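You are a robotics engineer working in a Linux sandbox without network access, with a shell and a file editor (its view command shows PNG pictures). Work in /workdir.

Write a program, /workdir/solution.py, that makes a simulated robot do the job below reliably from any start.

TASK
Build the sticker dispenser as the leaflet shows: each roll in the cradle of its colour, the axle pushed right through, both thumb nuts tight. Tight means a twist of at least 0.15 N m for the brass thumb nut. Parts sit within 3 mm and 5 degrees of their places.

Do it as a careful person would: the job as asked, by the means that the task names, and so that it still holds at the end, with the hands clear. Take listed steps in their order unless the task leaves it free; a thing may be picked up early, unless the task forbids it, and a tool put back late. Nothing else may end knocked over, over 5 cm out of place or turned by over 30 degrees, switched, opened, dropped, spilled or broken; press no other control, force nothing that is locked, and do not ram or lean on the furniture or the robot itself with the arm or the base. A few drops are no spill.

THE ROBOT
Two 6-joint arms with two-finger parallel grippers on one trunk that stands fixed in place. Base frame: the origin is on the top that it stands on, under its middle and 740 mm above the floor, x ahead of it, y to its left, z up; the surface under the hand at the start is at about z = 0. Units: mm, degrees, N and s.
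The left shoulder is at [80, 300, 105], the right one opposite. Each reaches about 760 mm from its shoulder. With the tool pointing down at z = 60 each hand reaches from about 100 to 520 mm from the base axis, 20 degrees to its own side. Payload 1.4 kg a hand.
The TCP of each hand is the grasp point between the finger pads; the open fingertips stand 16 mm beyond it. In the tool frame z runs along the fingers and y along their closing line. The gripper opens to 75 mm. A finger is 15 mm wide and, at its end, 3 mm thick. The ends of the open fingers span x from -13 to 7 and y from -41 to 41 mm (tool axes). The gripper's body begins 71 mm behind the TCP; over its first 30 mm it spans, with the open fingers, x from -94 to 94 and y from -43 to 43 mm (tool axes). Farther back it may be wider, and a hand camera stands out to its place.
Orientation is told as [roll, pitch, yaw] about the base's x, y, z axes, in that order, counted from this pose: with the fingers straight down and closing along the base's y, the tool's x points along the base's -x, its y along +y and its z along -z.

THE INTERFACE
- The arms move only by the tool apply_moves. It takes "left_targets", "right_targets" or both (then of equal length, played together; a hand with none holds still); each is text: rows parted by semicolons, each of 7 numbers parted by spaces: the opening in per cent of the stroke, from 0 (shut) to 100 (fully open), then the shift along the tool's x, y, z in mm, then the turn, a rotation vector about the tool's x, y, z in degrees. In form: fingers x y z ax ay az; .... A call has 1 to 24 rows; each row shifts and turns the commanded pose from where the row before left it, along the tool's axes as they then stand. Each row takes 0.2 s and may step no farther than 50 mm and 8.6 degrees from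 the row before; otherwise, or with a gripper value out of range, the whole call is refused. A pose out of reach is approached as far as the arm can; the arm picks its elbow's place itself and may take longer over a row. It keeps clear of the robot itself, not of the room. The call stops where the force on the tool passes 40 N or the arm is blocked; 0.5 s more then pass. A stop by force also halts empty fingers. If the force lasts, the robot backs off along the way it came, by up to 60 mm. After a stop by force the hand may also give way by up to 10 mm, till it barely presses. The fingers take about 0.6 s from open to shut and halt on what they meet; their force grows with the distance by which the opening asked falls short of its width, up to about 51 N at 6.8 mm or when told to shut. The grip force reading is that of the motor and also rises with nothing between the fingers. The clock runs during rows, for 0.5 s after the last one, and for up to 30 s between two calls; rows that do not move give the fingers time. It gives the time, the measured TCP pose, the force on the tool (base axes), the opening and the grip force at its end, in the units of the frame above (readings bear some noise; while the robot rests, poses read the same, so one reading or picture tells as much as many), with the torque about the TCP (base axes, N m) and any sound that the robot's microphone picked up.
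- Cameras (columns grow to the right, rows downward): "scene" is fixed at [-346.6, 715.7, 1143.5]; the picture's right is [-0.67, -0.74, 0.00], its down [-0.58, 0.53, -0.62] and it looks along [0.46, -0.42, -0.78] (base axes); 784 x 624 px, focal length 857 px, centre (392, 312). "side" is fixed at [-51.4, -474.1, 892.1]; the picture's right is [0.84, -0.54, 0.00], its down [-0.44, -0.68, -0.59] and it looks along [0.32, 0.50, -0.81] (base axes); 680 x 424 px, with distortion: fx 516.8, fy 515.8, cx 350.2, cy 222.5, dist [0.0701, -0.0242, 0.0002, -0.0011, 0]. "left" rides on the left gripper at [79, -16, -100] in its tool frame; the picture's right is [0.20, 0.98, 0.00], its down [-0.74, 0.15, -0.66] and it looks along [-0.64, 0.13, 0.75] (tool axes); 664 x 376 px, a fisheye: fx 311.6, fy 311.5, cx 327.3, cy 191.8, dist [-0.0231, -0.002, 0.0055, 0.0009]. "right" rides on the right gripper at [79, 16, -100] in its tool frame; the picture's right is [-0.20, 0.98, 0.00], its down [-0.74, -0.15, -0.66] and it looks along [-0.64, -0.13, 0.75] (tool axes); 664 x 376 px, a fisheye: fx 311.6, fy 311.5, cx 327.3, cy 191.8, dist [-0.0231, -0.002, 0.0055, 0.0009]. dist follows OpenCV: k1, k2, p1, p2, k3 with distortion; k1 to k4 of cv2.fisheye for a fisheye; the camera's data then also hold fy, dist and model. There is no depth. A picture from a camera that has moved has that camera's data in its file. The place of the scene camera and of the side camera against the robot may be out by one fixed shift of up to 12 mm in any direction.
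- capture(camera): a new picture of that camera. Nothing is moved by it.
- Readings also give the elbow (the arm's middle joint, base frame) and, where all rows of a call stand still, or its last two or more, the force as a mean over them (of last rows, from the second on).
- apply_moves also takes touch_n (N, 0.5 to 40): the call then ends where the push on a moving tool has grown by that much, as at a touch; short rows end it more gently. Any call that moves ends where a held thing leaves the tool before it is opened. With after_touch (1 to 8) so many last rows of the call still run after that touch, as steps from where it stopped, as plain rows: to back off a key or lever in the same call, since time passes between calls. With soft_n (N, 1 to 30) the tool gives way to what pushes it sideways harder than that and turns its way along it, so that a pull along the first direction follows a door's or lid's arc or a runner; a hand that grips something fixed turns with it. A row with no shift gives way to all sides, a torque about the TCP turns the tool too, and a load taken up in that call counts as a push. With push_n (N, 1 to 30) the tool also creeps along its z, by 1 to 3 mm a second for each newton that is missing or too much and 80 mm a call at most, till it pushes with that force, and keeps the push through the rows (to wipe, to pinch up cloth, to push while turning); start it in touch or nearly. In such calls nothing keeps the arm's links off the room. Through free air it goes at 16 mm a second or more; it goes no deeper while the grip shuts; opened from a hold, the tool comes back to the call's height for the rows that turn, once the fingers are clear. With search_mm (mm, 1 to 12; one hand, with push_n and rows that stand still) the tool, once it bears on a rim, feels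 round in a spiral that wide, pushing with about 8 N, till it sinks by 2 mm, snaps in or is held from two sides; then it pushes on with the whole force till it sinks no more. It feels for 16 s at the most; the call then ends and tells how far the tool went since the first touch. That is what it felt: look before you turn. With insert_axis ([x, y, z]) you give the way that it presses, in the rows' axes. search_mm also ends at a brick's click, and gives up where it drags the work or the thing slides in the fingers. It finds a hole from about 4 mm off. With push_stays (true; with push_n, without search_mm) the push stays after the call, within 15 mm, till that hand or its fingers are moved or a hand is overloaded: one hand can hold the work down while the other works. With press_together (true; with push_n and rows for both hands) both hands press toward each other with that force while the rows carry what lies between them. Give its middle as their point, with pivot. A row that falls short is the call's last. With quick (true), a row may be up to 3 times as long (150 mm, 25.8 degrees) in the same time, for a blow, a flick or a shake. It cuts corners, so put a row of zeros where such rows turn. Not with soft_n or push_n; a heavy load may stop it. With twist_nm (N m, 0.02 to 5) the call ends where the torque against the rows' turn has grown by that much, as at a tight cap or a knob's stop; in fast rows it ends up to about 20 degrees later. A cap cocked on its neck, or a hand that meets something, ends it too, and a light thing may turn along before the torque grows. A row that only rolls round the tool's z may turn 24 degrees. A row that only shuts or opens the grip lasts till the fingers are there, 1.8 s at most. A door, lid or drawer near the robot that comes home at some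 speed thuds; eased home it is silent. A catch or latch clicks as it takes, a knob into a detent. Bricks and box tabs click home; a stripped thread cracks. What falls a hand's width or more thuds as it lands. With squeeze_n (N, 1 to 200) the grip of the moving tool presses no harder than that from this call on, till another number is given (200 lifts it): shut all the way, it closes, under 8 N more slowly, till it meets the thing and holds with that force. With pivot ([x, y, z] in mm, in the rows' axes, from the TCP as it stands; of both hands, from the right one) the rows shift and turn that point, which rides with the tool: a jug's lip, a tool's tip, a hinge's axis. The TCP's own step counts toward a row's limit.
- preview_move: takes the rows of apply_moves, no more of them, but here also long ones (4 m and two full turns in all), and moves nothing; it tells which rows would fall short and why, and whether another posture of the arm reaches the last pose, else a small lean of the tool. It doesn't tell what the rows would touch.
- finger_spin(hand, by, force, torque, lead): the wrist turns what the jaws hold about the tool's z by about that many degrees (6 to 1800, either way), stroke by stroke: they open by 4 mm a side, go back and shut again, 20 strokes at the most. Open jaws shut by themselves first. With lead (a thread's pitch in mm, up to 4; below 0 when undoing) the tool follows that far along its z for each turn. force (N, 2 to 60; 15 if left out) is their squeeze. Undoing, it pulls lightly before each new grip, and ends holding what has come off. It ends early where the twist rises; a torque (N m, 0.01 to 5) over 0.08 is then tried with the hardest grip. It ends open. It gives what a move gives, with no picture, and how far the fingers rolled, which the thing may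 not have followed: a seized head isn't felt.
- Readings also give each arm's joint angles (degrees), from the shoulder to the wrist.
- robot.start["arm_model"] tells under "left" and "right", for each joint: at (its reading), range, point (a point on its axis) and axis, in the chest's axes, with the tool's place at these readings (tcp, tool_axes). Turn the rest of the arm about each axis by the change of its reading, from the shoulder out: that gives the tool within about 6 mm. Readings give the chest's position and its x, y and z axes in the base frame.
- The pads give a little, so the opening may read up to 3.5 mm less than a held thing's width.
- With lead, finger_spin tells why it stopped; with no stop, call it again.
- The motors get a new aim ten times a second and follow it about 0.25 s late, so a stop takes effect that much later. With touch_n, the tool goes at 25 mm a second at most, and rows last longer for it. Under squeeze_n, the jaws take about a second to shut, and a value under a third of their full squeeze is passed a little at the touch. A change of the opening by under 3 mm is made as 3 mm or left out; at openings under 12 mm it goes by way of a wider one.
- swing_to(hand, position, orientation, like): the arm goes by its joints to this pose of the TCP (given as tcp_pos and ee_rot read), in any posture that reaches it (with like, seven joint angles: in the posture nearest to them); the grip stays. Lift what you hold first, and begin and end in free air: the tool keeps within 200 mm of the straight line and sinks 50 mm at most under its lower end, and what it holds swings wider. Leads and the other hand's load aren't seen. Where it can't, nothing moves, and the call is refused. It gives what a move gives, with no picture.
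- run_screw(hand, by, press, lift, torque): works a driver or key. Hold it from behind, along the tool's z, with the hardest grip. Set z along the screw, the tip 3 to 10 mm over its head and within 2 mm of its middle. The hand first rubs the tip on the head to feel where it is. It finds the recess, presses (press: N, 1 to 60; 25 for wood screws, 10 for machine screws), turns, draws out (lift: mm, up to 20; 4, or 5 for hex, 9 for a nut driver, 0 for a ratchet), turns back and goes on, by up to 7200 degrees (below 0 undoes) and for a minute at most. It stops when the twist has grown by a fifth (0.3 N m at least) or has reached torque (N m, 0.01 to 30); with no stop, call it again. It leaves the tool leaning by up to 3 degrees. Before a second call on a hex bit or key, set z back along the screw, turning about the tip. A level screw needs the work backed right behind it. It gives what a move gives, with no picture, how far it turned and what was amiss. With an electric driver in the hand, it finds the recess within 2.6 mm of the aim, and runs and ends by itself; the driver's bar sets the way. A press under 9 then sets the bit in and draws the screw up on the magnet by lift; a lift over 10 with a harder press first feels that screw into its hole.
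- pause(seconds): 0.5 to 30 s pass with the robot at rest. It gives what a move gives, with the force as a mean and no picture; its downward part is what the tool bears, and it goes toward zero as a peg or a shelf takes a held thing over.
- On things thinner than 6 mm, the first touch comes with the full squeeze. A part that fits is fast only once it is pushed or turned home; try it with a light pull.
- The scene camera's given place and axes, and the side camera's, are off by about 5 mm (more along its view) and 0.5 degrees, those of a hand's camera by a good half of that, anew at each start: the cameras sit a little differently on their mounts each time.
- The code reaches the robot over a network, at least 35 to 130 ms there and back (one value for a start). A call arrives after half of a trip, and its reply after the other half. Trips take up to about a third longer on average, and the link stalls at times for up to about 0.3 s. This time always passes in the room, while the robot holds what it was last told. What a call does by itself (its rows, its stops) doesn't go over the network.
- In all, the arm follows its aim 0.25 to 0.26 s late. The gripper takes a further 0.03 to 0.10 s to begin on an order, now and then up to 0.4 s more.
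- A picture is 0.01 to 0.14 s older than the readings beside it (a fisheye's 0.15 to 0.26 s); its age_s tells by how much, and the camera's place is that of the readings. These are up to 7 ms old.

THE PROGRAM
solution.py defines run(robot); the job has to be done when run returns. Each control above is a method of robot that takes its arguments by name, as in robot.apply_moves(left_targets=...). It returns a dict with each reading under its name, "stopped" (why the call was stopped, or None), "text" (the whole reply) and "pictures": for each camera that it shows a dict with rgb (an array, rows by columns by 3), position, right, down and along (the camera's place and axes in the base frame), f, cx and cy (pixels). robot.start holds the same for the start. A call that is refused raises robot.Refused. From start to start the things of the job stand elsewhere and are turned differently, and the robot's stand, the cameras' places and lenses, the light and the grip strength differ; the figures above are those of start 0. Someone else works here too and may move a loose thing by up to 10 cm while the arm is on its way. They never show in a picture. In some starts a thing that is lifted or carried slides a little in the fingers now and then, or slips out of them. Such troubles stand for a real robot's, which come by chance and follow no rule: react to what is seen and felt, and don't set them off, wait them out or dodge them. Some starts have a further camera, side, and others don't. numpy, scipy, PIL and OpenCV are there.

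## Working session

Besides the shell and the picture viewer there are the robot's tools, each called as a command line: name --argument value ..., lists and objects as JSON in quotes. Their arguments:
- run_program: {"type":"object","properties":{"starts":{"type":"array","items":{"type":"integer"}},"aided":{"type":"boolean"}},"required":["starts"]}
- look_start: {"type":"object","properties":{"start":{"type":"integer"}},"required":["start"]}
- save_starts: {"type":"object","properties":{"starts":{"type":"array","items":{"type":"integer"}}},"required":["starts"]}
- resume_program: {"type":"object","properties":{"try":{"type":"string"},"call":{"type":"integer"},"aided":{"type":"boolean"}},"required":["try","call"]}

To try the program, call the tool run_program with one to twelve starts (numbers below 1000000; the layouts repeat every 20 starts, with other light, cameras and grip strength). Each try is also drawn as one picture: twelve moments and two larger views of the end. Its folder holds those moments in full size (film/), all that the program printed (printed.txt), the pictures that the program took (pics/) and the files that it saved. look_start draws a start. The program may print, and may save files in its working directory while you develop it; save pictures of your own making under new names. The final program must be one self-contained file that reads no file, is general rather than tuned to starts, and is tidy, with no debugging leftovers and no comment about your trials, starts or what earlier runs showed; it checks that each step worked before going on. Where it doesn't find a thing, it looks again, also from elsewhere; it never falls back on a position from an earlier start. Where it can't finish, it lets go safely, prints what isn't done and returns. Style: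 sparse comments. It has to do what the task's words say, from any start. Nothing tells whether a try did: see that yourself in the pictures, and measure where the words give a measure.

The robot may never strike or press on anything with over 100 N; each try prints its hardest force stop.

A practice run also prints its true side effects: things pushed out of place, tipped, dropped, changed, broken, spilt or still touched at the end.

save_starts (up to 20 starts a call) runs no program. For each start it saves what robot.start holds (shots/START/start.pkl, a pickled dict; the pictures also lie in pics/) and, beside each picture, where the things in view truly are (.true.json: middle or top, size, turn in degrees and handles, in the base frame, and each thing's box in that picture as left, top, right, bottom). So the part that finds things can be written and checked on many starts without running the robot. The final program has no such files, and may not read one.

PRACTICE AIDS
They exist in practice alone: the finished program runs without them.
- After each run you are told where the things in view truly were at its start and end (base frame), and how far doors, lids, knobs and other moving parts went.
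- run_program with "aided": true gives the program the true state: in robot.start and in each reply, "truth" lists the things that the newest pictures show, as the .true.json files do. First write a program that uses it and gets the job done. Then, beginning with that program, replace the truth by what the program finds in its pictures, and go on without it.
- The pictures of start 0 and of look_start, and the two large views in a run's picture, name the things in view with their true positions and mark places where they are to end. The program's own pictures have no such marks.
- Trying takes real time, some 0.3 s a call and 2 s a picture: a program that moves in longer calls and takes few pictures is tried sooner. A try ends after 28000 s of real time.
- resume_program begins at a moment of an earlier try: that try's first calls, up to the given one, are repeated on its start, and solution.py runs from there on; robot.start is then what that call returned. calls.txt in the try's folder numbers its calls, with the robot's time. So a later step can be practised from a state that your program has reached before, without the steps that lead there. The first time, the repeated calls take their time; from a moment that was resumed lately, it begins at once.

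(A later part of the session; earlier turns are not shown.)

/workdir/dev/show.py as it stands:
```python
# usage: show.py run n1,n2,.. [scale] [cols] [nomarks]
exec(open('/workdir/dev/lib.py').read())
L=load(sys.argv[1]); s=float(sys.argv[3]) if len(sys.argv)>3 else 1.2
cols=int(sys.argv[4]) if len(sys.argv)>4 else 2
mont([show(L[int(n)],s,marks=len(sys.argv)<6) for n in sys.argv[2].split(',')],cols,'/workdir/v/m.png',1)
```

```bash
cd /workdir && cat src/b_vision.py src/h_find.py
```

```text
# ---------------------------------------------------------------- seeing

DARK, VIVID, PLAIN, LIGHT = range(4)
TINTS = {'purple': (277, 16, 0.28), 'yellow': (47, 6, 0.55), 'green': (126, 18, 0.3), 'blue': (219, 10, 0.45),
         'red': (2, 7, 0.55), 'orange': (25, 5.5, 0.62), 'brass': (41, 6, 0.66)}


class Shape:
    """Convex solids and hole rims in one frame, with sample points along their edges."""

    def __init__(self):
        self.solids = []
        self.faces = []
        self.corners = np.zeros((0, 3))
        self.rows = []
        self.painted = np.zeros((0, 6))

    def solid(self, corners, look=None, spacing=2.5, creases=False, hides=True):
        hull = ConvexHull(corners)
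        normals = hull.equations[:, :3]
        if hides:
            planes = hull.equations[np.unique(hull.equations.round(4), axis=0, return_index=True)[1]]
            middle = (corners.min(0) + corners.max(0)) / 2
            self.solids.append((planes, middle, norm(corners - middle).max()))
            self.faces.append(corners[hull.simplices])
        for face, others in enumerate(hull.neighbors if look is not None else ()):
            for k, other in enumerate(others):
                bend = normals[face] @ normals[other]
                if other > face and bend < 0.9995:
                    i, j = np.delete(hull.simplices[face], k)
                    self._edge(corners, i, j, normals[face], normals[other], look, spacing, creases and bend < 0.8)
        self.corners = np.vstack([self.corners, corners])
        return self

    def rim(self, corners, facing, look):
        for i in range(len(corners)):
            inward = 0.02 * unit(corners.mean(0) - corners[i])
            self._edge(corners, i, (i + 1) % len(corners), facing + inward, inward - facing, look, 99, None)
        self.corners = np.vstack([self.corners, corners])
        return self

    def paint(self, points, normals):
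        self.painted = np.vstack([self.painted, np.hstack([points, unit(normals + 0 * points)])])
        return self

    def _edge(self, corners, i, j, n1, n2, look, spacing, crease):
        count = max(1, round(norm(corners[i] - corners[j]) / spacing))
        first = len(self.corners)
        for t in (np.arange(count) + 0.5) / count:
            self.rows.append((first + i, first + j, t, look, 2 if crease is None else crease, *n1, *n2))

    def done(self):
        rows = np.array(self.rows, float).reshape(-1, 11)
        a, b = self.corners[rows[:, 0].astype(int)], self.corners[rows[:, 1].astype(int)]
        self.points, self.tangents = a + rows[:, 2:3] * (b - a), unit(b - a)
        self.look, self.mode = rows[:, 3].astype(int), rows[:, 4].astype(int)
        self.n1, self.n2 = rows[:, 5:8], rows[:, 8:]
        return self

    def beside(self, other, T):
        """The edges of this shape together with those of another at T."""
        both = Shape()
        both.points = np.vstack([self.points, act(T, other.points)])
        both.tangents, both.n1, both.n2 = (np.vstack([getattr(self, k), getattr(other, k) @ T[:3, :3].T]) for k in ('tangents', 'n1', 'n2'))
        both.look, both.mode = np.r_[self.look, other.look], np.r_[self.mode, other.mode]
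        return both

    def skin(self, *spacings):
        """Points spread over the solids' surfaces."""
        found = []
        for faces, spacing in zip(self.faces, itertools.cycle(spacings)):
            points = [faces.reshape(-1, 3)]
            for a, b, c in faces:
                n = int(max(norm(a - b), norm(b - c), norm(c - a)) / spacing * 1.5) + 1
                u, v = np.nonzero(np.add.outer(np.arange(n + 1), np.arange(n + 1)) <= n)
                points.append(a + np.outer(u / n, b - a) + np.outer(v / n, c - a))
            points = np.vstack(points)
            found.append(points[np.unique(np.floor(points / spacing), axis=0, return_index=True)[1]])
        return np.vstack(found)

    def hides(self, eye, points, margin=0.0):
        """Which points cannot be seen from the eye, with every solid grown by the margin."""
        rays = points - eye
        lengths = norm(rays)
        hidden = np.zeros(len(points), bool)
        for planes, middle, radius in self.solids if len(points) else ():
            along = np.clip(rays @ (middle - eye) / lengths ** 2, 0, 1)
            near = np.flatnonzero(~hidden & (norm(eye + along[:, None] * rays - middle) < radius + 2 * abs(margin)))
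            if len(near):
                slope = rays[near] @ planes[:, :3].T + 1e-9
                t = -(planes[:, :3] @ eye + planes[:, 3] - margin) / slope
                enter = np.where(slope < 0, t, 0).max(1)
                hidden[near] = enter < np.minimum(np.where(slope > 0, t, 1).min(1), 1)
        return hidden


class View:
    """A picture with its lens, its camera's pose T and the solids that stand in its way."""

    def __init__(self, picture):
        self.lens = {k: v for k, v in picture.items() if k != 'rgb'}
        axes = np.array([picture['right'], picture['down'], picture['along']], float).T
        self.T = pose(picture['position'], Rotation.from_matrix(axes).as_matrix())
        self.rgb = cv2.GaussianBlur(picture['rgb'].astype(np.float32), (0, 0), 0.7)
        self.focal = np.array([picture['f'], picture.get('fy', picture['f'])])
        self.middle = np.array([picture['cx'], picture['cy']]) - 0.5
        self.fisheye = picture.get('model') == 'fisheye'
        self.blockers = []
        self.balance = np.ones(3)
        self.tints, self.gradients, self.open = {}, {}, {}

    def slopes(self, blur):
        """The gradients of brightness and of vividness."""
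        if blur not in self.gradients:
            soft = cv2.GaussianBlur(self.rgb, (0, 0), blur)
            soft = np.dstack([soft.mean(2), np.ptp(soft, axis=2)])
            self.gradients[blur] = np.dstack([*np.gradient(soft, axis=(1, 0))]).astype(np.float32) * 2.5 * blur
        return self.gradients[blur]

    def tint(self, colour):
        """How much each pixel looks like the colour, from 0 to 1."""
        if colour not in self.tints:
            hue, sat, value = cv2.split(cv2.cvtColor((self.rgb * self.balance).astype(np.float32), cv2.COLOR_RGB2HSV))
            middle, spread, least = TINTS[colour]
            off = abs((hue - middle + 180) % 360 - 180)
            self.tints[colour] = (np.clip(2 - off / spread, 0, 1) * np.clip((sat - least) / 0.12, 0, 1)
                                  * np.clip((value - 15) / 15, 0, 1)).astype(np.float32)
        return self.tints[colour]

    def _bent(self, theta):
        return theta * np.polyval([*self.lens['dist'][::-1], 1], theta ** 2)

    def pixels(self, points):
        p = act(inv(self.T), points)
        if self.fisheye:
            r = np.hypot(p[..., :1], p[..., 1:2]) + 1e-9
            xy = p[..., :2] / r * self._bent(np.minimum(np.arctan2(r, p[..., 2:]), 1.5))
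        else:
            xy = np.clip(p[..., :2] / np.maximum(p[..., 2:], 1), -1.2, 1.2)
            if 'dist' in self.lens:
                r2 = (xy ** 2).sum(-1, keepdims=True)
                xy = xy * (1 + self.lens['dist'][0] * r2 + self.lens['dist'][1] * r2 ** 2)
        return xy * self.focal + self.middle

    def rays(self, pixels):
        xy = (np.asarray(pixels, float) - self.middle) / self.focal
        r = norm(xy)[..., None] + 1e-9
        theta = r if self.fisheye else np.arctan(r)
        for _ in range(4 if self.fisheye else 0):
            theta = theta + r - self._bent(theta)
        return np.concatenate([xy / r * np.sin(theta), np.cos(theta)], -1) @ self.T[:3, :3].T

    def on_level(self, pixels, z):
        rays = self.rays(pixels)
        return self.T[:3, 3] + rays * (z - self.T[2, 3]) / np.minimum(rays[..., 2:], -1e-3)

    def inside(self, pixels, border=3):
        ok = ((pixels >= border) & (pixels <= np.array(self.rgb.shape[1::-1]) - 1 - border)).all(-1)
        return ok & (norm(pixels - self.middle) < 325 - border) if self.fisheye else ok

    def shows(self, points, skip=None):
        ok = self.inside(self.pixels(points))
        for shape, T, margin in self.blockers:
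            if shape is not skip:
                back = inv(T)
                ok[ok] = ~shape.hides(act(back, self.T[:3, 3]), act(back, points[ok]), margin)
        return ok

    def colours(self, pixels, image=None):
        flat = pixels.reshape(-1, 2).astype(np.float32)
        padded = np.vstack([flat, np.zeros((-len(flat) % 512 or 512, 2), np.float32)]).reshape(-1, 512, 2)
        image = self.rgb if image is None else image
        found = cv2.remap(image, padded, None, cv2.INTER_LINEAR, borderMode=cv2.BORDER_REPLICATE)
        return found.reshape(padded.size // 2, -1)[:len(flat)].reshape(pixels.shape[:-1] + image.shape[2:])

    def outline(self, shape, T):
        """Indices of the shape's edge points that should show, and their kind of contrast."""
        eye = act(inv(T), self.T[:3, 3])
        sight = unit(eye - shape.points)
        f1, f2 = (sight * shape.n1).sum(1), (sight * shape.n2).sum(1)
        contour = np.where(shape.mode == 2, f1 > 0.2, f1 * f2 < 0)
        index = np.flatnonzero(contour | ((shape.mode == 1) & (f1 > 0.1) & (f2 > 0.1)))
        index = index[self.shows(act(T, shape.points[index]), shape)]
        index = index[~shape.hides(eye, shape.points[index] + 0.3 * sight[index], -0.15)]
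        return index, np.where(contour[index], shape.look[index], PLAIN)

    def edge_frames(self, shape, T, index):
        """Pixels of edge points and the picture's directions that point outward there."""
        points, tangents = act(T, shape.points[index]), shape.tangents[index] @ T[:3, :3].T
        across = unit(np.cross(tangents, points - self.T[:3, 3]))
        across *= np.sign((across * ((shape.n1 + shape.n2)[index] @ T[:3, :3].T)).sum(1) + 1e-9)[:, None]
        uv = self.pixels(points)
        normals = unit(self.pixels(points + 0.2 * tangents) - uv) @ [[0, 1], [-1, 0]]
        return uv, normals * np.sign(((self.pixels(points + 0.2 * across) - uv) * normals).sum(1) + 1e-12)[:, None]

    def contrast(self, uv, normals, look, reach):
        """How much like the expected edge the picture is, at whole pixels across each edge point."""
        across = np.arange(-reach - 1, reach + 2)[None, :, None, None] * normals[:, None, None]
        along = np.array([-1.5, 0, 1.5])[None, None, :, None] * (normals @ [[0, 1], [-1, 0]])[:, None, None]
        rgb = self.colours(uv[:, None, None] + across + along).mean(2)
        rise = rgb[:, 2:] - rgb[:, :-2]
        vivid = np.ptp(rgb, axis=2)
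        kinds = [rise.mean(2), vivid[:, :-2] - vivid[:, 2:], norm(rise) / 1.7, -rise.mean(2)]
        return np.maximum(np.choose(look[:, None], kinds), 0)

    def matches(self, shape, T, index, look, reach):
        """For each edge point the picture's nearest fitting edge: pixel, direction and weight."""
        uv, normals = self.edge_frames(shape, T, index)
        c = self.contrast(uv, normals, look, reach + 1)
        before, here, after = c[:, :-2], c[:, 1:-1], c[:, 2:]
        offsets = np.arange(-reach, reach + 1)
        merit = np.sqrt(here) * ((here >= before) & (here > after)) * np.exp(-(offsets / reach) ** 2)
        k = merit.argmax(1)
        before, here, after, merit = (a[np.arange(len(k)), k] for a in (before, here, after, merit))
        offset = offsets[k] + (after - before) / (2 * np.maximum(2 * here - before - after, 1e-3))
        weight = (merit > 0) * np.clip((here - 3) / 15, 0, 1)
        return uv + np.clip(offset, -reach - 1, reach + 1)[:, None] * normals, normals, weight


class Fit:
    """A pose with its covariance, the count of edge points that the pictures bear out, and their lead over chance."""

    def __init__(self, T, count, shown, spread):
        self.T, self.count, self.shown, self.spread = T, count, shown, spread
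        self.share, self.lead = count / max(shown, 1), count - 0.45 * shown


def align(views, shape, T, sigma, frame=None, reaches=(6, 4, 2, 2), start=None):
    """The pose near T at which the shape's edges lie on those of the views.

    sigma holds the expected errors (mm, degrees) along and about the axes of the frame.
    """
    frame = T if frame is None else frame
    local = inv(frame) @ T
    sigma = np.asarray(sigma, float)
    prior = np.linalg.inv(sigma) if sigma.ndim == 2 else np.diag(sigma ** -2)
    x = np.zeros(6) if start is None else gap(np.eye(4), inv(frame) @ start @ inv(local))
    for reach in reaches:
        now = frame @ nudge(x) @ local
        found = []
        for view in views:
            index, look = view.outline(shape, now)
            found.append((view, shape.points[index], *view.matches(shape, now, index, look, reach)))

        def misses(x):
            now = frame @ nudge(x) @ local
            return np.concatenate([((v.pixels(act(now, p)) - uv) * n).sum(1) for v, p, uv, n, _ in found])

        weight = np.concatenate([f[4] for f in found])
        miss = misses(x)
        J = np.array([(misses(x + 0.01 * e) - miss) / 0.01 for e in np.eye(6)]).T
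        for scale in (0.6, 0.4, 0.3, 0.3):
            w = weight / (1 + (miss / (scale * reach)) ** 2) ** 2 / 2
            H = J.T @ (J * w[:, None]) + prior
            step = -np.linalg.solve(H, J.T @ (w * miss) + prior @ x)
            x, miss = x + step, miss + J @ step
    return Fit(frame @ nudge(x) @ local, (weight * (abs(miss) < 1)).sum(), len(miss), np.linalg.inv(H))


def placed(poses, points):
    return points @ poses[:, :3, :3].transpose(0, 2, 1) + poses[:, None, :3, 3]


def search(views, shape, poses, blur=1.5, most=250):
    """Rates poses that lie near the first one by the edges that the views show under them."""
    total, count = np.zeros(len(poses)), 0
    for view in views:
        index, look = view.outline(shape, poses[0])
        keep = np.linspace(0, len(index) - 1, min(most, len(index))).astype(int)
        index, look = index[keep], look[keep]
        normals = view.edge_frames(shape, poses[0], index)[1]
        uv = view.pixels(placed(poses, shape.points[index]))
        g = view.colours(uv, view.slopes(blur))
        light, vivid = (g[..., :2] * normals[:, :1] + g[..., 2:] * normals[:, 1:]).transpose(2, 0, 1)
        c = np.maximum(np.choose(look[None], [light, -vivid, np.hypot(light, vivid) / 2, -light]), 0)
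        total += (c / (c + 20) * view.inside(uv)).sum(1)
        count += len(index)
    return total / (count + 15)


def coloured(views, shape, poses, colour):
    """Rates poses that lie near the first one by how much of the painted surface shows the colour."""
    total, count = np.zeros(len(poses)), 0
    points, normals = shape.painted[:, :3], shape.painted[:, 3:]
    for view in views:
        facing = (unit(act(inv(poses[0]), view.T[:3, 3]) - points) * normals).sum(1)
        keep = np.flatnonzero(facing > 0.2)
        keep = keep[view.shows(act(poses[0], points[keep]), shape)]
        total += view.colours(view.pixels(placed(poses, points[keep])), view.tint(colour)) @ facing[keep]
        count += facing[keep].sum()
    return total / (count + 2)


def around(T, frame, spans, steps):
    """T and a grid of poses about it, along and about the axes of the frame."""
    axes = [np.arange(-(s // d), s // d + 1) * d if s else [0] for s, d in zip(spans, steps)]
    grid = np.array([(0,) * 6, *itertools.product(*axes)], float)
    return frame @ poses_of(grid[:, :3], turn(grid[:, 3:])) @ inv(frame) @ T


# ---------------------------------------------------------------- finding a part in pictures

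AREA_X, AREA_Y, SURE, LIKELY = (-330, 290), (-475, 520), 0.48, 0.33


def floors(place, within):
    """The levels that a thing near this place may rest on."""
    inside = min(place[0] - BOARD_X[0], BOARD_X[1] - place[0], BOARD_Y[1] - abs(place[1]))
    return [BOARD_TOP] * int(inside > -within) + [0.0] * int(inside < within) + [SLOT_FLOOR, 30.0] * int(on_base(place, within))


def colour_leads(part, views, level, count):
    """Places at this level where the views agree on the part's colour, the best first."""
    xs, ys = np.arange(*AREA_X, 3.0), np.arange(*AREA_Y, 3.0)
    grid = np.stack(np.meshgrid(xs, ys, [level], indexing='ij'), -1)[:, :, 0]
    total, seen = 0, 0
    for view in views:
        if level not in view.open:
            coarse = view.shows(grid[::3, ::3].reshape(-1, 3)).reshape(grid[::3, ::3].shape[:2])
            pixels = view.pixels(grid)
            view.open[level] = pixels, np.kron(coarse, np.ones((3, 3)))[:len(xs), :len(ys)] * view.inside(pixels)
        pixels, shown = view.open[level]
        total += np.sqrt(cv2.GaussianBlur(view.colours(pixels, view.tint(part.colour)) * shown, (0, 0), part.size / 6))
        seen += np.sqrt(cv2.GaussianBlur(shown, (0, 0), part.size / 6))
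    glow, leads = total / (seen + 0.5), []
    while len(leads) < count and glow.max() > 0.25:
        leads.append(grid[np.unravel_index(glow.argmax(), glow.shape)])
        glow[norm(grid - leads[-1]) < 1.6 * part.size + 10] = 0
    return leads


def rating(part, views, fit, expected=False):
    """How well a fit bears out that the part is there, from 0 to 1. Where it is expected, a washed-out colour will do."""
    edges = fit.share * fit.count / (fit.count + 8)
    if part.colour is None:
        return edges
    colour = min(1, coloured(views, part.shape, fit.T[None], part.colour)[0] / 0.55)
    return edges * (0.75 + 0.25 * colour if expected or isinstance(part, Axle) else colour)


def match(part, views, place, span, rests, heights=(0,), expected=False):
    """The best rated pose of the part near a place, and its rating."""
    step = 3.0 if span < 20 else 4.0
    offsets = np.arange(-span, span + 1, step)
    shifts = np.vstack([(0, 0, 0), box(offsets, offsets, heights)])
    views = [view for view in views if view.inside(view.pixels(place), -20)]
    guesses = []
    for level, (R, height) in itertools.product(floors(place, span + 10), rests):
        poses = poses_of((*(place - R @ part.mark)[:2], level + height) + shifts, R)
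        merit = search(views, part.shape, poses, 2, 70)
        if part.colour:
            merit *= 0.2 + coloured(views, part.shape, poses, part.colour)
        guesses.append((merit.max(), poses[merit.argmax()]))
    best = (0.0, None)
    for _, T in sorted(guesses, key=lambda guess: -guess[0])[:4] if views else ():
        fit = align(views, part.shape, T, (4, 4, 2, 5, 5, 8), pose(T[:3, 3]), (5, 4, 3, 2, 2))
        best = max(best, (rating(part, views, fit, expected), fit.T), key=lambda found: found[0])
    return best


def detect(part, views, obstacles, about):
    """Looks for the part by its colour, or tile by tile about a place; gives the rating and the pose."""
    if part.colour:
        leads = [(lead, part.size / 2 + 6) for lead in colour_leads(part, views, 6 + 1.2 * part.size, 7)]
    else:
        leads = [(about + shift, 28) for shift in sorted(box((-60, 0, 60), (-60, 0, 60), [0]), key=norm)]
    best = (0.0, None)
    for askew in (False, True):
        for place, span in leads:
            if best[0] < 1.3 * SURE and (part.askew or not askew):
                rests, heights = (part.askew, (0, 6, 12)) if askew else (part.rests, (0,))
                merit, T = match(part, views, place, span, rests, heights)
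                if T is not None and merit > best[0] + 0.05 * askew and obstacles.clearance(act(T, part.skin)) > -2.5:
                    best = merit, T
    return best
```

```bash
cd /workdir && cat src/c_kin.py src/e_belief.py src/z_dev.py && cat mk.sh && cat dev/lib.py && ls runs | tail -30
```

```text
# ---------------------------------------------------------------- the arms' kinematics

DOWN = np.diag([-1.0, 1.0, -1.0])
FOOT = {'left': np.array([60.0, 300.0, 105.0]), 'right': np.array([60.0, -300.0, 105.0])}
LINKS = np.array([(0, 0, 0), (20, 0, 0), (0, 0, 264), (-60, 0, 245), (0, 0, 74), (0, 0, 0)], float)
AXES = np.array([Z, Y, Y, Y, -X, -Z])
TIP = np.array([44.0, 0.0, 166.3])
LOWEST = np.array([-148, -88, 29, -88, -88, -118])
HIGHEST = np.array([148, 118, 175, 88, 88, 118])
HAND_BALLS = np.array([(-38, 0, -59, 86), (79, 20, -118, 37), (79, -20, -118, 37), (-7, 31, -11, 39), (-7, -31, -11, 39)], float)


def attitude(roll, pitch, yaw):
    return Rotation.from_euler('xyz', [roll, pitch, yaw], degrees=True).as_matrix() @ DOWN


def chain(side, q):
    """The frames of the six joints and of the tool."""
    frames, T = [], pose(FOOT[side])
    for link, R in zip(LINKS, turn(AXES * np.asarray(q)[:, None])):
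        T = T @ pose(link, R)
        frames.append(T)
    return np.array(frames + [T @ pose(TIP)])


def joints(side, T):
    """Joint angles for one or many tool poses."""
    R = T[..., :3, :3]
    w = T[..., :3, 3] - R @ TIP - FOOT[side]
    swing = np.arctan2(w[..., 1], w[..., 0])
    c, s = np.cos(swing)[..., None], np.sin(swing)[..., None]
    out, across, up = c * R[..., 0, :] + s * R[..., 1, :], c * R[..., 1, :] - s * R[..., 0, :], R[..., 2, :]
    pitch = np.arctan2(out[..., 2], -up[..., 2])
    r, h = np.hypot(w[..., 0], w[..., 1]) - LINKS[1, 0] - LINKS[4, 2] * np.sin(pitch), w[..., 2] + LINKS[4, 2] * np.cos(pitch)
    upper, fore, span = norm(LINKS[2]), norm(LINKS[3]), np.hypot(r, h)
    shoulder = np.arctan2(r, h) - np.arccos(np.clip((upper ** 2 + span ** 2 - fore ** 2) / (2 * upper * span), -1, 1))
    elbow = np.arctan2(r - upper * np.sin(shoulder), h - upper * np.cos(shoulder)) - shoulder - np.arctan2(*LINKS[3, ::2])
    hinge = -np.cos(pitch)[..., None] * out - np.sin(pitch)[..., None] * up
    return np.degrees(np.stack([swing, shoulder, elbow, np.pi - pitch - shoulder - elbow,
                                np.arcsin(np.clip(across[..., 2], -1, 1)), np.arctan2(hinge[..., 1], hinge[..., 0])], -1))


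def spare(q):
    return np.minimum(q - LOWEST, HIGHEST - q).min(-1)


def off_segment(points, a, b):
    along = np.clip((points - a) @ (b - a) / ((b - a) @ (b - a)), 0, 1)
    return norm(points - a - along[..., None] * (b - a))


def own_room(side, q):
    """How far the hand stays from where the robot refuses to go for fear of meeting itself."""
    frames = chain(side, q)
    balls = act(frames[-1], HAND_BALLS[:, :3])
    from_feet = balls - np.array(list(FOOT.values()))[:, None] * (1, 1, 0)
    rooms = np.vstack([off_segment(balls, *frames[1:3, :3, 3]) - 27, off_segment(from_feet, 0 * Z, 91 * Z) - 34,
                       norm(np.maximum(abs(from_feet + 15 * X) - (30, 96, 48), 0))])
    return (rooms - HAND_BALLS[:, 3]).min()


def body(side, q):
    """Balls, as centre and radius, that stand for the hand and the links when the robot keeps its arms apart."""
    frames = chain(side, q)
    links = np.vstack([np.linspace(*frames[k:k + 2, :3, 3], n) for k, n in ((1, 7), (2, 7), (3, 3))])
    return np.vstack([np.c_[act(frames[-1], HAND_BALLS[:, :3]), HAND_BALLS[:, 3]], np.c_[links, np.full(len(links), 38)]])


# ---------------------------------------------------------------- where the hands truly are

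class Belief:
    """A Kalman filter that turns joint readings into true tool poses in the kit's frame.

    Its state is the kit's shift and turn and, for each arm, joint offsets, sag under load,
    the seat of the foot, the seat of the tool and the play left in each joint.
    """
    OFFSET, SAG, SEAT, TOOL, PLAY = slice(0, 6), slice(6, 10), slice(10, 16), slice(16, 22), slice(22, 28)
    SPREAD = np.array([1.5, 1.5, 2, 2.5, 2.5, 2.5, 0.1, 0.2, 0.4, 0.4, 5, 5, 3, 0.6, 0.6, 0.3,
                       1.2, 1.2, 1.5, 0.25, 0.25, 0.1, 0.17, 0.07, 0.07, 0.1, 0.14, 0.1])
    PICTURE_NOISE = np.diag(np.array([0.2, 0.2, 0.3, 0.06, 0.06, 0.06]) ** 2)

    def __init__(self):
        self.kit = pose((305, 55, 0))
        self.index = {'left': 3 + np.arange(28), 'right': 31 + np.arange(28)}
        self.x = np.zeros(59)
        self.P = np.diag(np.r_[25, 25, 3, self.SPREAD, self.SPREAD] ** 2)

    @staticmethod
    def loads(q):
        """Rough gravity torques on the four middle joints (N m)."""
        a = np.radians(q)
        upper, fore, hand = a[..., 1], a[..., 1] + a[..., 2] - 0.24, a[..., 1:4].sum(-1)
        x, y = 0.5 * np.cos(a[..., 5]), -0.5 * np.sin(a[..., 5])
        y, z = y * np.cos(a[..., 4]) + 0.55 * np.sin(a[..., 4]), 1 + 0.55 * np.cos(a[..., 4]) - y * np.sin(a[..., 4])
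        wrist = x * np.cos(hand) + z * np.sin(hand)
        elbow = wrist + 4.7 * (np.sin(fore) - 1)
        return np.stack([elbow + 7.8 * np.sin(upper), elbow, wrist, y * np.cos(hand)], -1)

    def base(self, x=None):
        """The robot's base frame, seen from the kit."""
        x = self.x if x is None else x
        return inv(self.kit @ pose((x[0], x[1], 0), turn(Z * x[2])))

    def _errors(self, side, q, x):
        own = x[self.index[side]]
        bend = np.zeros(np.shape(q)) + own[self.OFFSET] + own[self.PLAY]
        bend[..., 1:5] += own[self.SAG] * self.loads(q)
        return self.base(x) @ pose(FOOT[side]) @ nudge(own[self.SEAT]) @ pose(-FOOT[side]), bend, nudge(own[self.TOOL])

    def frames(self, side, q, x=None):
        stand, bend, tool = self._errors(side, q, self.x if x is None else x)
        frames = stand @ chain(side, q + bend)
        frames[-1] = frames[-1] @ tool
        return frames

    def readings(self, side, T):
        """The joint readings at which the tool truly stands at T, and the degrees to spare."""
        stand, _, tool = self._errors(side, np.zeros(6), self.x)
        true = joints(side, inv(stand) @ T @ inv(tool))
        q = true - self._errors(side, true, self.x)[1]
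        return q, spare(q)

    def drift(self, side, travel):
        play = self.index[side][self.PLAY]
        kept = np.exp(-travel / np.array([0.5, 4, 4, 4, 3, 3]))
        self.x[play] *= kept
        self.P[play] *= kept[:, None]
        self.P[:, play] *= kept
        self.P[play, play] += self.SPREAD[self.PLAY] ** 2 * (1 - kept ** 2)

    def loosen(self, side, share):
        self.P[self.index[side], self.index[side]] += share * self.SPREAD ** 2

    def unsettle(self, step):
        self.P[:3, :3] += np.diag(step[[0, 1, 5]] ** 2 + (0.5, 0.5, 0.05))

    def doubt(self, side, q):
        """How the tool's pose, in its own axes, hangs on the state, and its covariance."""
        back = inv(self.frames(side, q)[-1])
        C = np.zeros((6, len(self.x)))
        for k in (0, 1, 2, *self.index[side]):
            x = self.x.copy()
            x[k] += 0.01
            C[:, k] = gap(np.eye(4), back @ self.frames(side, q, x)[-1]) / 0.01
        return C, C @ self.P @ C.T + self.PICTURE_NOISE

    def learn(self, side, q, T, spread):
        C, before = self.doubt(side, q)
        gain = self.P @ C.T @ np.linalg.inv(before)
        start = self.x
        for _ in range(2):
            error = gap(np.eye(4), inv(self.frames(side, q)[-1]) @ T)
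            self.x = start + gain @ (error + C @ (self.x - start))
        self.P = self.P - gain @ (before - spread) @ gain.T


# ---- dev instrumentation (not in the final file)
import pickle, time, traceback, sys
np.set_printoptions(precision=2, suppress=True, linewidth=200)
LOG, CALLS = [], []
STATE = dict(n=0, job=None)
def _t():
    j = STATE['job']
    return max(a.reply['time_s'] for a in j.arms) if j else 0
def _items(job, view):
    return [(p.name, type(p).__name__, T) for p in job.parts for shape, T, m in view.blockers if shape is p.shape]
def wrap(cls, name, after):
    f = getattr(cls, name)
    def g(self, *a, **k):
        r = f(self, *a, **k)
        after(self, r, *a, **k)
        return r
    setattr(cls, name, g)
def _snap(job, v, arm):
    STATE['job'] = job; STATE['n'] += 1; v.n = STATE['n']; v.T0 = v.tool; job.last = v
    v.rec = dict(n=v.n, side=arm.side, rgb=v.raw, lens=v.lens, T=v.T, tool=v.tool, width=arm.width, q=arm.q, items=_items(job, v), fits=[], t=_t(), mount=arm.mount,
                 partner=(job.other(arm).T, job.other(arm).width), balance=v.balance)
    LOG.append(v.rec)
_vi = View.__init__
def _vinit(self, picture):
    _vi(self, picture); self.raw = picture['rgb']
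View.__init__ = _vinit
wrap(Scene, 'snap', _snap)
def _loc(job, f, v, arm, guess=None):
    v.rec.update(board=job.board, T=v.T, tool=v.tool, items=_items(job, v), mount=arm.mount, balance=v.balance)
    print(f'[{_t():.0f}] pic {v.n} {arm.side} kit {f.share:.2f}/{f.count:.0f}', gap(v.T0, v.tool), '' if v.located else 'NOT LOCATED')
wrap(Scene, 'localise', _loc)
wrap(Belief, 'unsettle', lambda b, r, *a: print('  BASE SLID', a))
wrap(Belief, 'loosen', lambda b, r, *a: print('  LOOSEN', a))
wrap(Scene, 'calibrate_camera', lambda j, f, arm, v: print('  mount', arm.side, f'{f.share:.2f}', arm.mount[:3, 3]))
_align = align
def align(views, shape, *a, **k):
    STATE['fit'] = _align(views, shape, *a, **k); return STATE['fit']
_fh = Job.fit_held
def _held(job, arm, views):
    p = arm.part; h0 = arm.hold; T = _fh(job, arm, views)
    f = _align(views, p.shape, T, (.05,) * 6, None, (2,))
    for v in views: v.rec['fits'].append((p.name, type(p).__name__, T))
    print(f'  held {p.name} {f.share:.2f}/{f.count:.0f} v{len(views)}', 'sure' if arm.sure else 'UNSURE', 'at', gap(p.nearest_twin(p.goal, T), T).round(1), 'hold', arm.hold[:3, 3].round(1), 'chg', gap(h0, arm.hold)[[0, 2, 4]].round(1))
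    return T
Job.fit_held = _held
def _refit(job, ok, p, views, *a, **k):
    f = STATE['fit']
    for v in views: v.rec['fits'].append((p.name, type(p).__name__, p.T if ok else f.T))
    print(f'  refit {p.name} {"ok" if ok else "FAILED"} {rating(p, views, f, True):.2f} n{f.count:.0f}', *((p.T[:3, 3].round(1), 'off %.1f mm %.1f deg' % p.off(p.T, p.goal)) if ok else ()))
wrap(Job, 'refit', _refit)
_detect = detect
def detect(p, views, *a):
    t = time.process_time(); m, T = _detect(p, views, *a)
    print(f'  detect {p.name} {m:.2f}', [v.n for v in views], *((T[:3, 3].round(1), 'y', T[:3, 1], 'z', T[:3, 2]) if T is not None else ()), f'{time.process_time() - t:.0f}s')
    return m, T
wrap(Job, 'study', lambda j, ok, p, T, *a: print('  study', p.name, ok, p.T[:3, 3] if ok else ''))
wrap(Job, 'watch', lambda j, ok, *a: print('  watch', ok))
_note = Arm.note
def _n(self, reply):
    _note(self, reply)
    heard = [l for l in reply.get('text', '').split('\n') if l and not l.startswith(('left_', 'right_', 'chest', 'time_s', 'left joints allow', 'right joints allow', 'stops so far', 'head pan'))]
    if reply.get('stopped') or heard: print('    REPLY', reply.get('stopped'), heard)
    if hasattr(self, 'command'): CALLS.append(dict(side=self.side, t=reply['time_s'], cmd=joints(self.side, self.command), q=self.q, gap=gap(self.command, self.reading), droop=self.droop.copy(), heading=self.heading.copy(), part=self.part and self.part.name, F=reply[self.side + '_contact_force'], ja=reply[self.side + '_joint angles'], by=sys._getframe(3).f_code.co_name))
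Arm.note = _n
_shake = Arm.shake
def _sh(self, T, *a, **k):
    b = gap(T, self.T); r = _shake(self, T, *a, **k); print('    shake', b.round(1), '->', gap(T, self.T).round(1)); return r
Arm.shake = _sh
wrap(Arm, 'line', lambda s, r, T, *a, **k: print('    line err', gap(T, s.T).round(1), 'F', s.reply[s.side + '_contact_force']))
wrap(Arm, 'set_opening', lambda s, r, w, **k: print('    opening', w, '->', s.width, s.reply[s.side + '_grasp_force']))
wrap(Scene, 'travel', lambda j, r, arm, q, *a, **k: print(f'  [{arm.reply["time_s"]:.0f}] travel', arm.side, q.round(0), 'err', gap(j.belief.frames(arm.side, q)[-1], arm.T).round(1)))
_plan = plan
def plan(scene, part, *a, **k):
    t = time.process_time(); m = _plan(scene, part, *a, **k)
    print('PLAN', part.name, m.arm.side, f'cost {m.cost:.1f}', 'final' if m.final else f'via {m.end[:3, 3]}', 'w', m.grip.width, 'z', (m.start @ m.grip.T)[:3, 2], (m.end @ m.grip.T)[:3, 2], f'{time.process_time() - t:.1f}s')
    return m
_run = run
SKIP = ()
_install = Job.install
def _inst(self, part):
    if not any(k in part.name for k in SKIP): _install(self, part)
Job.install = _inst
_review = Job.review
def _rev(self, parts):
    if any(k in parts[0].name for k in SKIP): return True
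    ok = _review(self, parts); print('REVIEW', ok); return ok
Job.review = _rev
_strain = Job.strain
def _st(arm, poses, idle):
    r = _strain(arm, poses, idle); print('STRAIN', arm.side, f'z {poses[0][2, 3] - 14:.1f} idle {idle:.2f} most {r:.2f} turned {norm(gap(poses[0], arm.T)[3:]):.0f}'); return r
Job.strain = staticmethod(_st)
wrap(Arm, 'drive', lambda s, r, qs, **k: k.get('twist_nm') and print('WIND', s.side, r, f'z {s.T[2, 3] - 14:.1f}', s.reply[s.side + '_wrist_torque'][2]))
def run(robot):
    t = time.time()
    try:
        _run(robot)
        print('END', f'{_t():.0f}')
    except Exception:
        traceback.print_exc(file=sys.stdout)
    finally:
        j = STATE['job']
        if j: print('kit', inv(j.belief.base())[:3, 3])
        print(f'real {time.time() - t:.0f}s cpu {time.process_time():.0f}s pics {STATE["n"]}')
        for r in LOG: r['rgb'] = cv2.imencode('.png', r['rgb'])[1]
        pickle.dump(LOG, open('log.pkl', 'wb')); pickle.dump(CALLS, open('calls.pkl', 'wb'))
        print(' ' * 3000)
#!/bin/bash
# mk.sh final | mk.sh [SKIP tuple]
cd /workdir
if [ "$1" = final ]; then cat src/[a-y]_*.py > solution.py; else cat src/[a-z]_*.py > solution.py
  [ -n "$1" ] && sed -i "s/^SKIP = ()/SKIP = $1/" solution.py; fi
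python -m pyflakes solution.py 2>/dev/null | head; python -c "import ast;ast.parse(open('solution.py').read())"; wc -l solution.py; date
import sys,os,glob,pickle,json,time
sys.path.insert(0,'/workdir/v')
from mont import mont
for f in sorted(glob.glob('/workdir/src/[a-y]_*.py')):
    exec(compile(open(f).read(),f,'exec'))
np.set_printoptions(precision=2,suppress=True,linewidth=170)
KIT=BASE.beside(BOARD,np.eye(4))
def rpy(r,p,y): return Rotation.from_euler('xyz',[r,p,y],degrees=True).as_matrix()@np.diag([-1.,1,-1])
def overlay(view,items,s=2,crop=None,gamma=.7,rot=True):
    im=(255*(np.clip(view.rgb,0,255)/255)**gamma).astype('u1')[...,::-1]
    x0,y0,x1,y1=crop or (0,0,im.shape[1],im.shape[0])
    x0=max(0,int(x0));y0=max(0,int(y0));x1=int(x1);y1=int(y1)
    im=cv2.resize(np.ascontiguousarray(im[y0:y1,x0:x1]),None,fx=s,fy=s,interpolation=cv2.INTER_CUBIC)
    cols=[(0,255,0),(255,255,0),(0,0,255),(255,0,255)]
    for shape,T in items:
        idx,look=view.outline(shape,T)
        for (u,v),l in zip(view.pixels(act(T,shape.points[idx])),look):
            cv2.circle(im,(int(((u-x0+.5)*s-.5)*16),int(((v-y0+.5)*s-.5)*16)),12 if s<3 else 20,cols[l],-1,cv2.LINE_AA,4)
    return cv2.rotate(im,cv2.ROTATE_180) if rot and view.fisheye else im
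def planeview(view,O,U,V,ur,vr,s,gamma=.6,step=10):
    us=np.arange(ur[0],ur[1],np.sign(ur[1]-ur[0])/s);vs=np.arange(vr[0],vr[1],np.sign(vr[1]-vr[0])/s)
    Pp=np.array(O,float)+us[None,:,None]*U+vs[:,None,None]*V
    uv=view.pixels(Pp).astype('f4')
    im=cv2.remap(view.rgb,uv,None,cv2.INTER_CUBIC)
    im=np.ascontiguousarray((255*(np.clip(im,0,255)/255)**gamma).astype('u1')[...,::-1])
    for u in range(-1000,1000,step):
        if min(ur)<u<max(ur):
            c=int(abs(u-ur[0])*s); cv2.putText(im,str(u),(c-10,12),0,.35,(0,255,255))
            for v in range(-1000,1000,step):
                if min(vr)<v<max(vr): cv2.circle(im,(c,int(abs(v-vr[0])*s)),1,(0,255,255),-1)
    for v in range(-1000,1000,step):
        if min(vr)<v<max(vr): cv2.putText(im,str(v),(0,int(abs(v-vr[0])*s)+4),0,.35,(0,255,255))
    return im
def tcp(r,h): return pose(r[h+'_tcp_pos'],rpy(*r[h+'_ee_rot']))
def start(s): return pickle.load(open(f'/workdir/shots/{s}/start.pkl','rb'))
SHAPES=dict(Plate=PLATE,Roll=ROLL,Axle=AXLE,Bar=BAR,Nut=NUT)
def load(run):
    f=f'/workdir/runs/{run}/log.pkl'
    return {r['n']:r for r in pickle.load(open(f,'rb'))}
class _R: pass
def fakejob(s=1):
    r=_R(); r.start=start(s); r.Refused=RuntimeError
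    return Job(r)
_J={}
def view_of(r,parts=True):
    if not _J: _J['j']=fakejob()
    j=_J['j']; arm=j.arms[r['side']=='right']
    v=View({**r['lens'],'rgb':cv2.imdecode(r['rgb'],1)})
    v.T=r['T']; v.tool=r['tool']; v.balance=r['balance']; v.located=True; v.n=r['n']
    v.board=r.get("board",np.eye(4)); v.blockers=[(BASE,np.eye(4),-0.2),(BOARD,v.board,-0.2),(ROOM,v.board,0.)]+[(s,T,1.2) for s,T in arm.solids(v.tool,r['width'])]
    v.blockers+=[(s,T,3.) for s,T in j.other(arm).solids(*r['partner'])]
    v.items={n:(copy.copy(SHAPES[k]),T) for n,k,T in r['items']}
    if parts: v.blockers+=[(s,T,0.7) for s,T in v.items.values()]
    return v
def show(r,s=2,crop=None,kit=True,marks=True):
    v=view_of(r)
    items=[(BASE.beside(BOARD,v.board),np.eye(4))] if kit else []
    fits={n:(v.items[n][0] if n in v.items else SHAPES[k],T) for n,k,T in r['fits']}
    items+=list({**v.items,**fits}.values())
    im=overlay(v,items if marks else [],s,crop)
    cv2.putText(im,f"{r['n']} {r['side']}",(5,20),0,.7,(0,255,255),2)
    return im

def truth(s):
    out={}
    for f in glob.glob(f'/workdir/shots/{s}/**/*.true.json',recursive=True):
        d=json.load(open(f))
        for t in (d if isinstance(d,list) else d.get('things',d)):
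            out[(t['name'],tuple(np.round(t['centre'])))]=t
    return list(out.values())
def kit_of(s):
    a=[t for t in truth(s) if 'axle' in t['name']][0]['centre']
    return np.array([round(a[0]-130),round(a[1]),0.])
015_start0
015_start15
015_start2
016_start20
016_start21
016_start22
016_start23
016_start24
016_start25
016_start26
016_start28
016_start32
016_start33
016_start35
016_start36
018_start21
018_start22
018_start26
019_start40
019_start41
019_start42
019_start43
019_start44
019_start45
019_start46
019_start48
019_start52
019_start53
019_start55
019_start56
```

```bash
cd /workdir && ls runs/019_start41 runs/019_start41/film && grep -n "PLAN axle" runs/019_start4*/printed.txt runs/019_start5*/printed.txt | cut -c1-200 && sed -n '/PLAN axle/,/PLAN peel/p' runs/019_start41/printed.txt | cut -c1-190
```

```text
runs/019_start41:
calls.pkl
calls.txt
film
film.png
log.pkl
pics
printed.txt
solution.py

runs/019_start41/film:
00_0s.png
01_46s.png
02_95s.png
03_135s.png
04_193s.png
05_275s.png
06_426s.png
07_590s.png
08_733s.png
09_861s.png
10_1069s.png
11_1248s.png
runs/019_start40/printed.txt:332:PLAN axle right cost 4.5 final w 19.6 z [ 0.    0.5  -0.87] [ 0.    0.5  -0.87] 1.1s
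runs/019_start41/printed.txt:329:PLAN axle right cost 5.1 final w 19.6 z [ 0.    0.5  -0.87] [ 0.15  0.5  -0.85] 1.3s
runs/019_start42/printed.txt:346:PLAN axle right cost 1.6 final w 19.6 z [ 0.    0.17 -0.98] [-0.17  0.17 -0.97] 0.5s
runs/019_start42/printed.txt:822:PLAN axle left cost 0.9 final w 19.6 z [ 0.17 -0.18 -0.97] [ 0.17 -0.17 -0.97] 0.4s
runs/019_start43/printed.txt:323:PLAN axle right cost 5.4 final w 19.6 z [ 0.    0.64 -0.77] [ 0.    0.64 -0.77] 1.6s
runs/019_start44/printed.txt:355:PLAN axle left cost 4.2 final w 19.6 z [ 0.   -0.34 -0.94] [ 0.6  -0.34 -0.72] 0.8s
runs/019_start44/printed.txt:646:PLAN axle left cost 0.3 final w 19.6 z [ 0.17 -0.01 -0.99] [ 0.17  0.   -0.98] 0.9s
runs/019_start45/printed.txt:373:PLAN axle left cost 3.2 final w 19.6 z [-0.   -0.34 -0.94] [ 0.47 -0.34 -0.81] 0.6s
runs/019_start45/printed.txt:480:PLAN axle right cost 5.1 final w 19.6 z [ 0.16  0.51 -0.85] [ 0.    0.5  -0.87] 1.2s
runs/019_start46/printed.txt:338:PLAN axle right cost 1.0 final w 19.6 z [ 0.    0.17 -0.98] [ 0.    0.17 -0.98] 0.3s
runs/019_start46/printed.txt:392:PLAN axle right cost 2.3 final w 19.6 z [-0.    0.18 -0.98] [ 0.    0.17 -0.98] 1.0s
runs/019_start48/printed.txt:316:PLAN axle left cost 1.8 final w 19.6 z [ 0.   -0.17 -0.98] [ 0.49 -0.17 -0.85] 0.5s
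runs/019_start52/printed.txt:367:PLAN axle left cost 1.8 final w 19.6 z [ 0.   -0.17 -0.98] [ 0.49 -0.17 -0.85] 0.7s
runs/019_start52/printed.txt:433:PLAN axle left cost 0.2 final w 19.6 z [ 0.01 -0.01 -1.  ] [ 0.  0. -1.] 0.6s
runs/019_start53/printed.txt:468:PLAN axle left cost 3.0 final w 19.6 z [ 0.   -0.34 -0.94] [ 0.47 -0.34 -0.81] 0.7s
runs/019_start53/printed.txt:538:PLAN axle left cost 0.3 final w 19.6 z [ 0.   -0.03 -1.  ] [ 0.17  0.   -0.98] 0.7s
runs/019_start53/printed.txt:554:PLAN axle left cost 0.3 final w 19.6 z [-0.   -0.02 -1.  ] [ 0.17  0.   -0.98] 0.8s
runs/019_start55/printed.txt:359:PLAN axle right cost 5.0 final w 19.6 z [ 0.    0.5  -0.87] [ 0.    0.5  -0.87] 1.2s
runs/019_start55/printed.txt:680:PLAN axle left cost 0.7 final w 19.6 z [ 0.17 -0.14 -0.97] [ 0.   -0.17 -0.98] 1.2s
runs/019_start55/printed.txt:697:PLAN axle left cost 0.9 final w 19.6 z [ 0.17 -0.16 -0.97] [ 0.   -0.17 -0.98] 1.4s
runs/019_start56/printed.txt:341:PLAN axle right cost 0.3 final w 19.6 z [ 0.  0. -1.] [ 0.  0. -1.] 0.1s
runs/019_start56/printed.txt:394:PLAN axle right cost 0.8 final w 19.6 z [-0.    0.01 -1.  ] [ 0.  0. -1.] 0.5s
runs/019_start56/printed.txt:410:PLAN axle right cost 0.8 final w 19.6 z [-0.01  0.01 -1.  ] [ 0.  0. -1.] 0.5s
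runs/019_start56/printed.txt:426:PLAN axle right cost 0.8 final w 19.6 z [-0.01  0.01 -1.  ] [ 0.  0. -1.] 0.5s
PLAN axle right cost 5.1 final w 19.6 z [ 0.    0.5  -0.87] [ 0.15  0.5  -0.85] 1.3s
  [482] travel left [ 20. -20.  95.  80.   0.   0.] err [-1.6 -1.   0.9 -0.1 -0.3  0.1]
  [487] travel right [27. 36. 70. 60. 26. 59.] err [ 0.8 -2.5 -0.2  0.1 -0.1 -0.2]
[487] pic 78 right kit 0.63/167 [ 0.2  -0.2   0.1   0.03  0.01 -0.1 ] 
  refit axle ok 0.46 n157 [130.4   1.7  27.3] off 133.3 mm 0.2 deg
    line err [ 0.3  1.4  2.2  0.3 -0.2  0.2] F [4.6, 1.9, 3.3]
    line err [-0.5 -0.4  2.1  0.4  0.  -0.1] F [1.4, -1.6, 2.0]
    opening 0 -> 18.6 51.5
    line err [-1.6 -2.7 -4.8 -1.1  0.7 -0.2] F [0.0, -0.6, -3.7]
  [499] travel right [ -3.  -8. 123.  57.  30.  92.] err [-3.1 -4.6 -5.  -0.8  0.8 -0. ]
[499] pic 79 right kit 0.73/431 [-0.28  0.31  0.01 -0.08  0.16  0.21] 
  held axle 0.61/63 v1 sure at [  -4.  -234.     7.7   -1.6    0.     0.2] hold [-98.3   0.   67.9] chg [0.1 0.4 0.7]
[505] pic 80 left kit 0.63/497 [ 0.17  0.23  0.11  0.01 -0.07 -0.01] 
  watch True
[505] pic 81 right kit 0.70/448 [ 0.   -0.09 -0.04 -0.    0.06  0.03] 
[505] pic 82 left kit 0.71/699 [ 0.    0.05 -0.01 -0.02 -0.02 -0.  ] 
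  held axle 0.67/232 v2 sure at [  -4.3 -234.3    8.5   -1.2    0.     0.2] hold [-98.6   0.2  66.9] chg [-0.2 -1.  -0.4]
    line err [-2.2 -4.1 -2.2 -1.   0.9 -0.5] F [-1.3, -1.9, 0.0]
    line err [-3.4 -2.  -4.2 -0.7  1.  -0.3] F [3.6, -2.4, -0.1]
    shake [-3.4 -2.  -4.2 -0.7  1.  -0.3] -> [-3.  -2.1 -2.8 -0.6  0.6 -0. ]
    shake [-3.  -2.1 -2.8 -0.6  0.6 -0. ] -> [ 0.2 -1.5 -1.1 -0.3  0.4 -0.1]
    shake [ 0.2 -1.5 -1.1 -0.3  0.4 -0.1] -> [-0.2 -0.3  0.2 -0.2  0.1  0. ]
[517] pic 83 right kit 0.70/433 [ 0.1  -0.32 -0.04 -0.01  0.07 -0.01] 
[517] pic 84 left kit 0.67/522 [-0.1  -0.36  0.17 -0.08 -0.07 -0.04] 
  held axle 0.66/231 v2 sure at [  -0.2 -230.5   -0.1   -0.1    0.    -0. ] hold [-98.5   0.2  66.6] chg [ 0.  -0.3 -0.1]
  [524] travel left [ 20. -20.  95.  80.   0.   0.] err [-2.2 -2.6 -0.8 -0.1 -0.3 -0.2]
    line err [-0.9  0.3 -0.2 -0.1  0.3 -0.1] F [4.5, -2.0, 0.1]
[526] pic 85 right kit 0.74/365 [-0.1  -0.64  0.06  0.06  0.07 -0.14] 
    line err [-1.8 -1.2 -0.2 -0.2  0.4 -0.2] F [1.2, -2.1, -0.8]
[529] pic 86 right kit 0.77/376 [-0.02 -0.69  0.15 -0.08  0.02 -0.11] 
    line err [-2.3  0.3 -1.3  0.1  0.6 -0.3] F [-2.7, -3.3, -1.4]
[532] pic 87 right kit 0.70/352 [ 0.16 -0.46  0.09  0.03  0.02 -0.08] 
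    line err [-0.8 -0.4 -0.5 -0.1  0.5 -0.2] F [-2.9, -1.6, -1.6]
[535] pic 88 right kit 0.68/334 [ 0.06 -0.65  0.06 -0.09 -0.01 -0.09] 
    line err [-0.8 -0.7 -0.3 -0.1  0.4 -0. ] F [-3.0, -1.9, -1.5]
[538] pic 89 right kit 0.63/304 [ 0.34 -0.45  0.09 -0.01 -0.01 -0.09] 
    line err [ 0.2 -1.6  0.4 -0.3  0.6  0.1] F [0.2, -1.4, -0.1]
[541] pic 90 right kit 0.67/305 [ 0.63 -0.78 -0.02 -0.05 -0.05 -0.16] 
    line err [-0.4 -1.4 -0.  -0.4  0.7 -0.1] F [-2.9, -4.2, -1.0]
[544] pic 91 right kit 0.61/291 [ 0.57 -0.37  0.1   0.03 -0.05 -0.07] 
[544] pic 92 right kit 0.61/341 [ 0.03  0.04 -0.05  0.01 -0.01  0.01] 
  held axle 0.62/23 v1 sure at [  0.5 -15.5  -1.   -0.6   0.   -0.2] hold [-98.3   0.1  66.9] chg [0.3 0.3 0.2]
    line err [ 0.3 -2.5  0.3 -0.3  0.5  0.1] F [-0.7, -1.6, -0.8]
[548] pic 93 right kit 0.68/310 [ 0.44 -0.41 -0.21 -0.04 -0.01 -0.07] 
  held axle 0.64/18 v1 sure at [ 0.6  0.2 -0.8 -0.5  0.   0. ] hold [-98.3   0.1  67.1] chg [-0.   0.2  0.1]
    line err [ 0.5 -0.4  0.1 -0.1  0.1 -0.1] F [3.2, 2.2, 1.0]
    opening 32 -> 31.9 0.1
    line err [ 0.5  0.4 -1.3 -0.2  0.1 -0.2] F [-1.2, 0.8, -2.8]
[553] pic 94 right kit 0.75/433 [-0.68  0.82 -0.09 -0.03  0.07  0.13] 
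  refit axle ok 0.76 n54 [ 1.1  0.6 56.7] off 1.5 mm 0.2 deg
PLAN peel bar left cost 1.1 final w 20 z [ 0.  0. -1.] [ 0.  0. -1.] 0.1s
```

View /workdir/runs/019_start41/film.png

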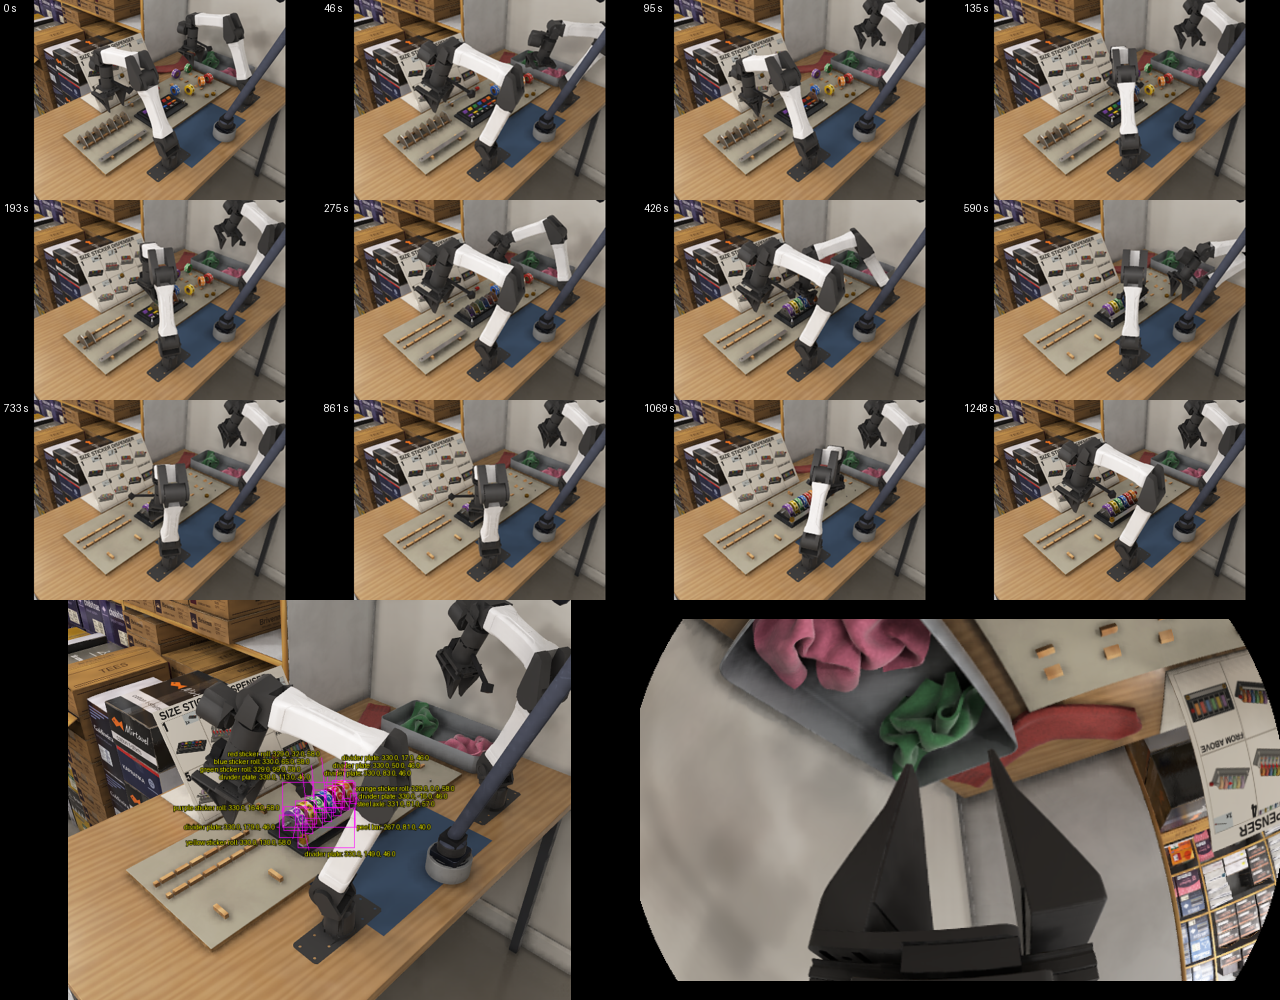

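```bash
cd /workdir && export OMP_NUM_THREADS=1 && python dev/show.py 019_start41 82,85,88,93 1 2 && head -5 runs/019_start41/calls.txt | cut -c1-200 && wc -l runs/019_start41/calls.txt
```

```text
1 0.8 s swing_to
2 3.4 s apply_moves
3 4.2 s swing_to
4 7.0 s apply_moves
5 7.0 s capture
674 runs/019_start41/calls.txt
```

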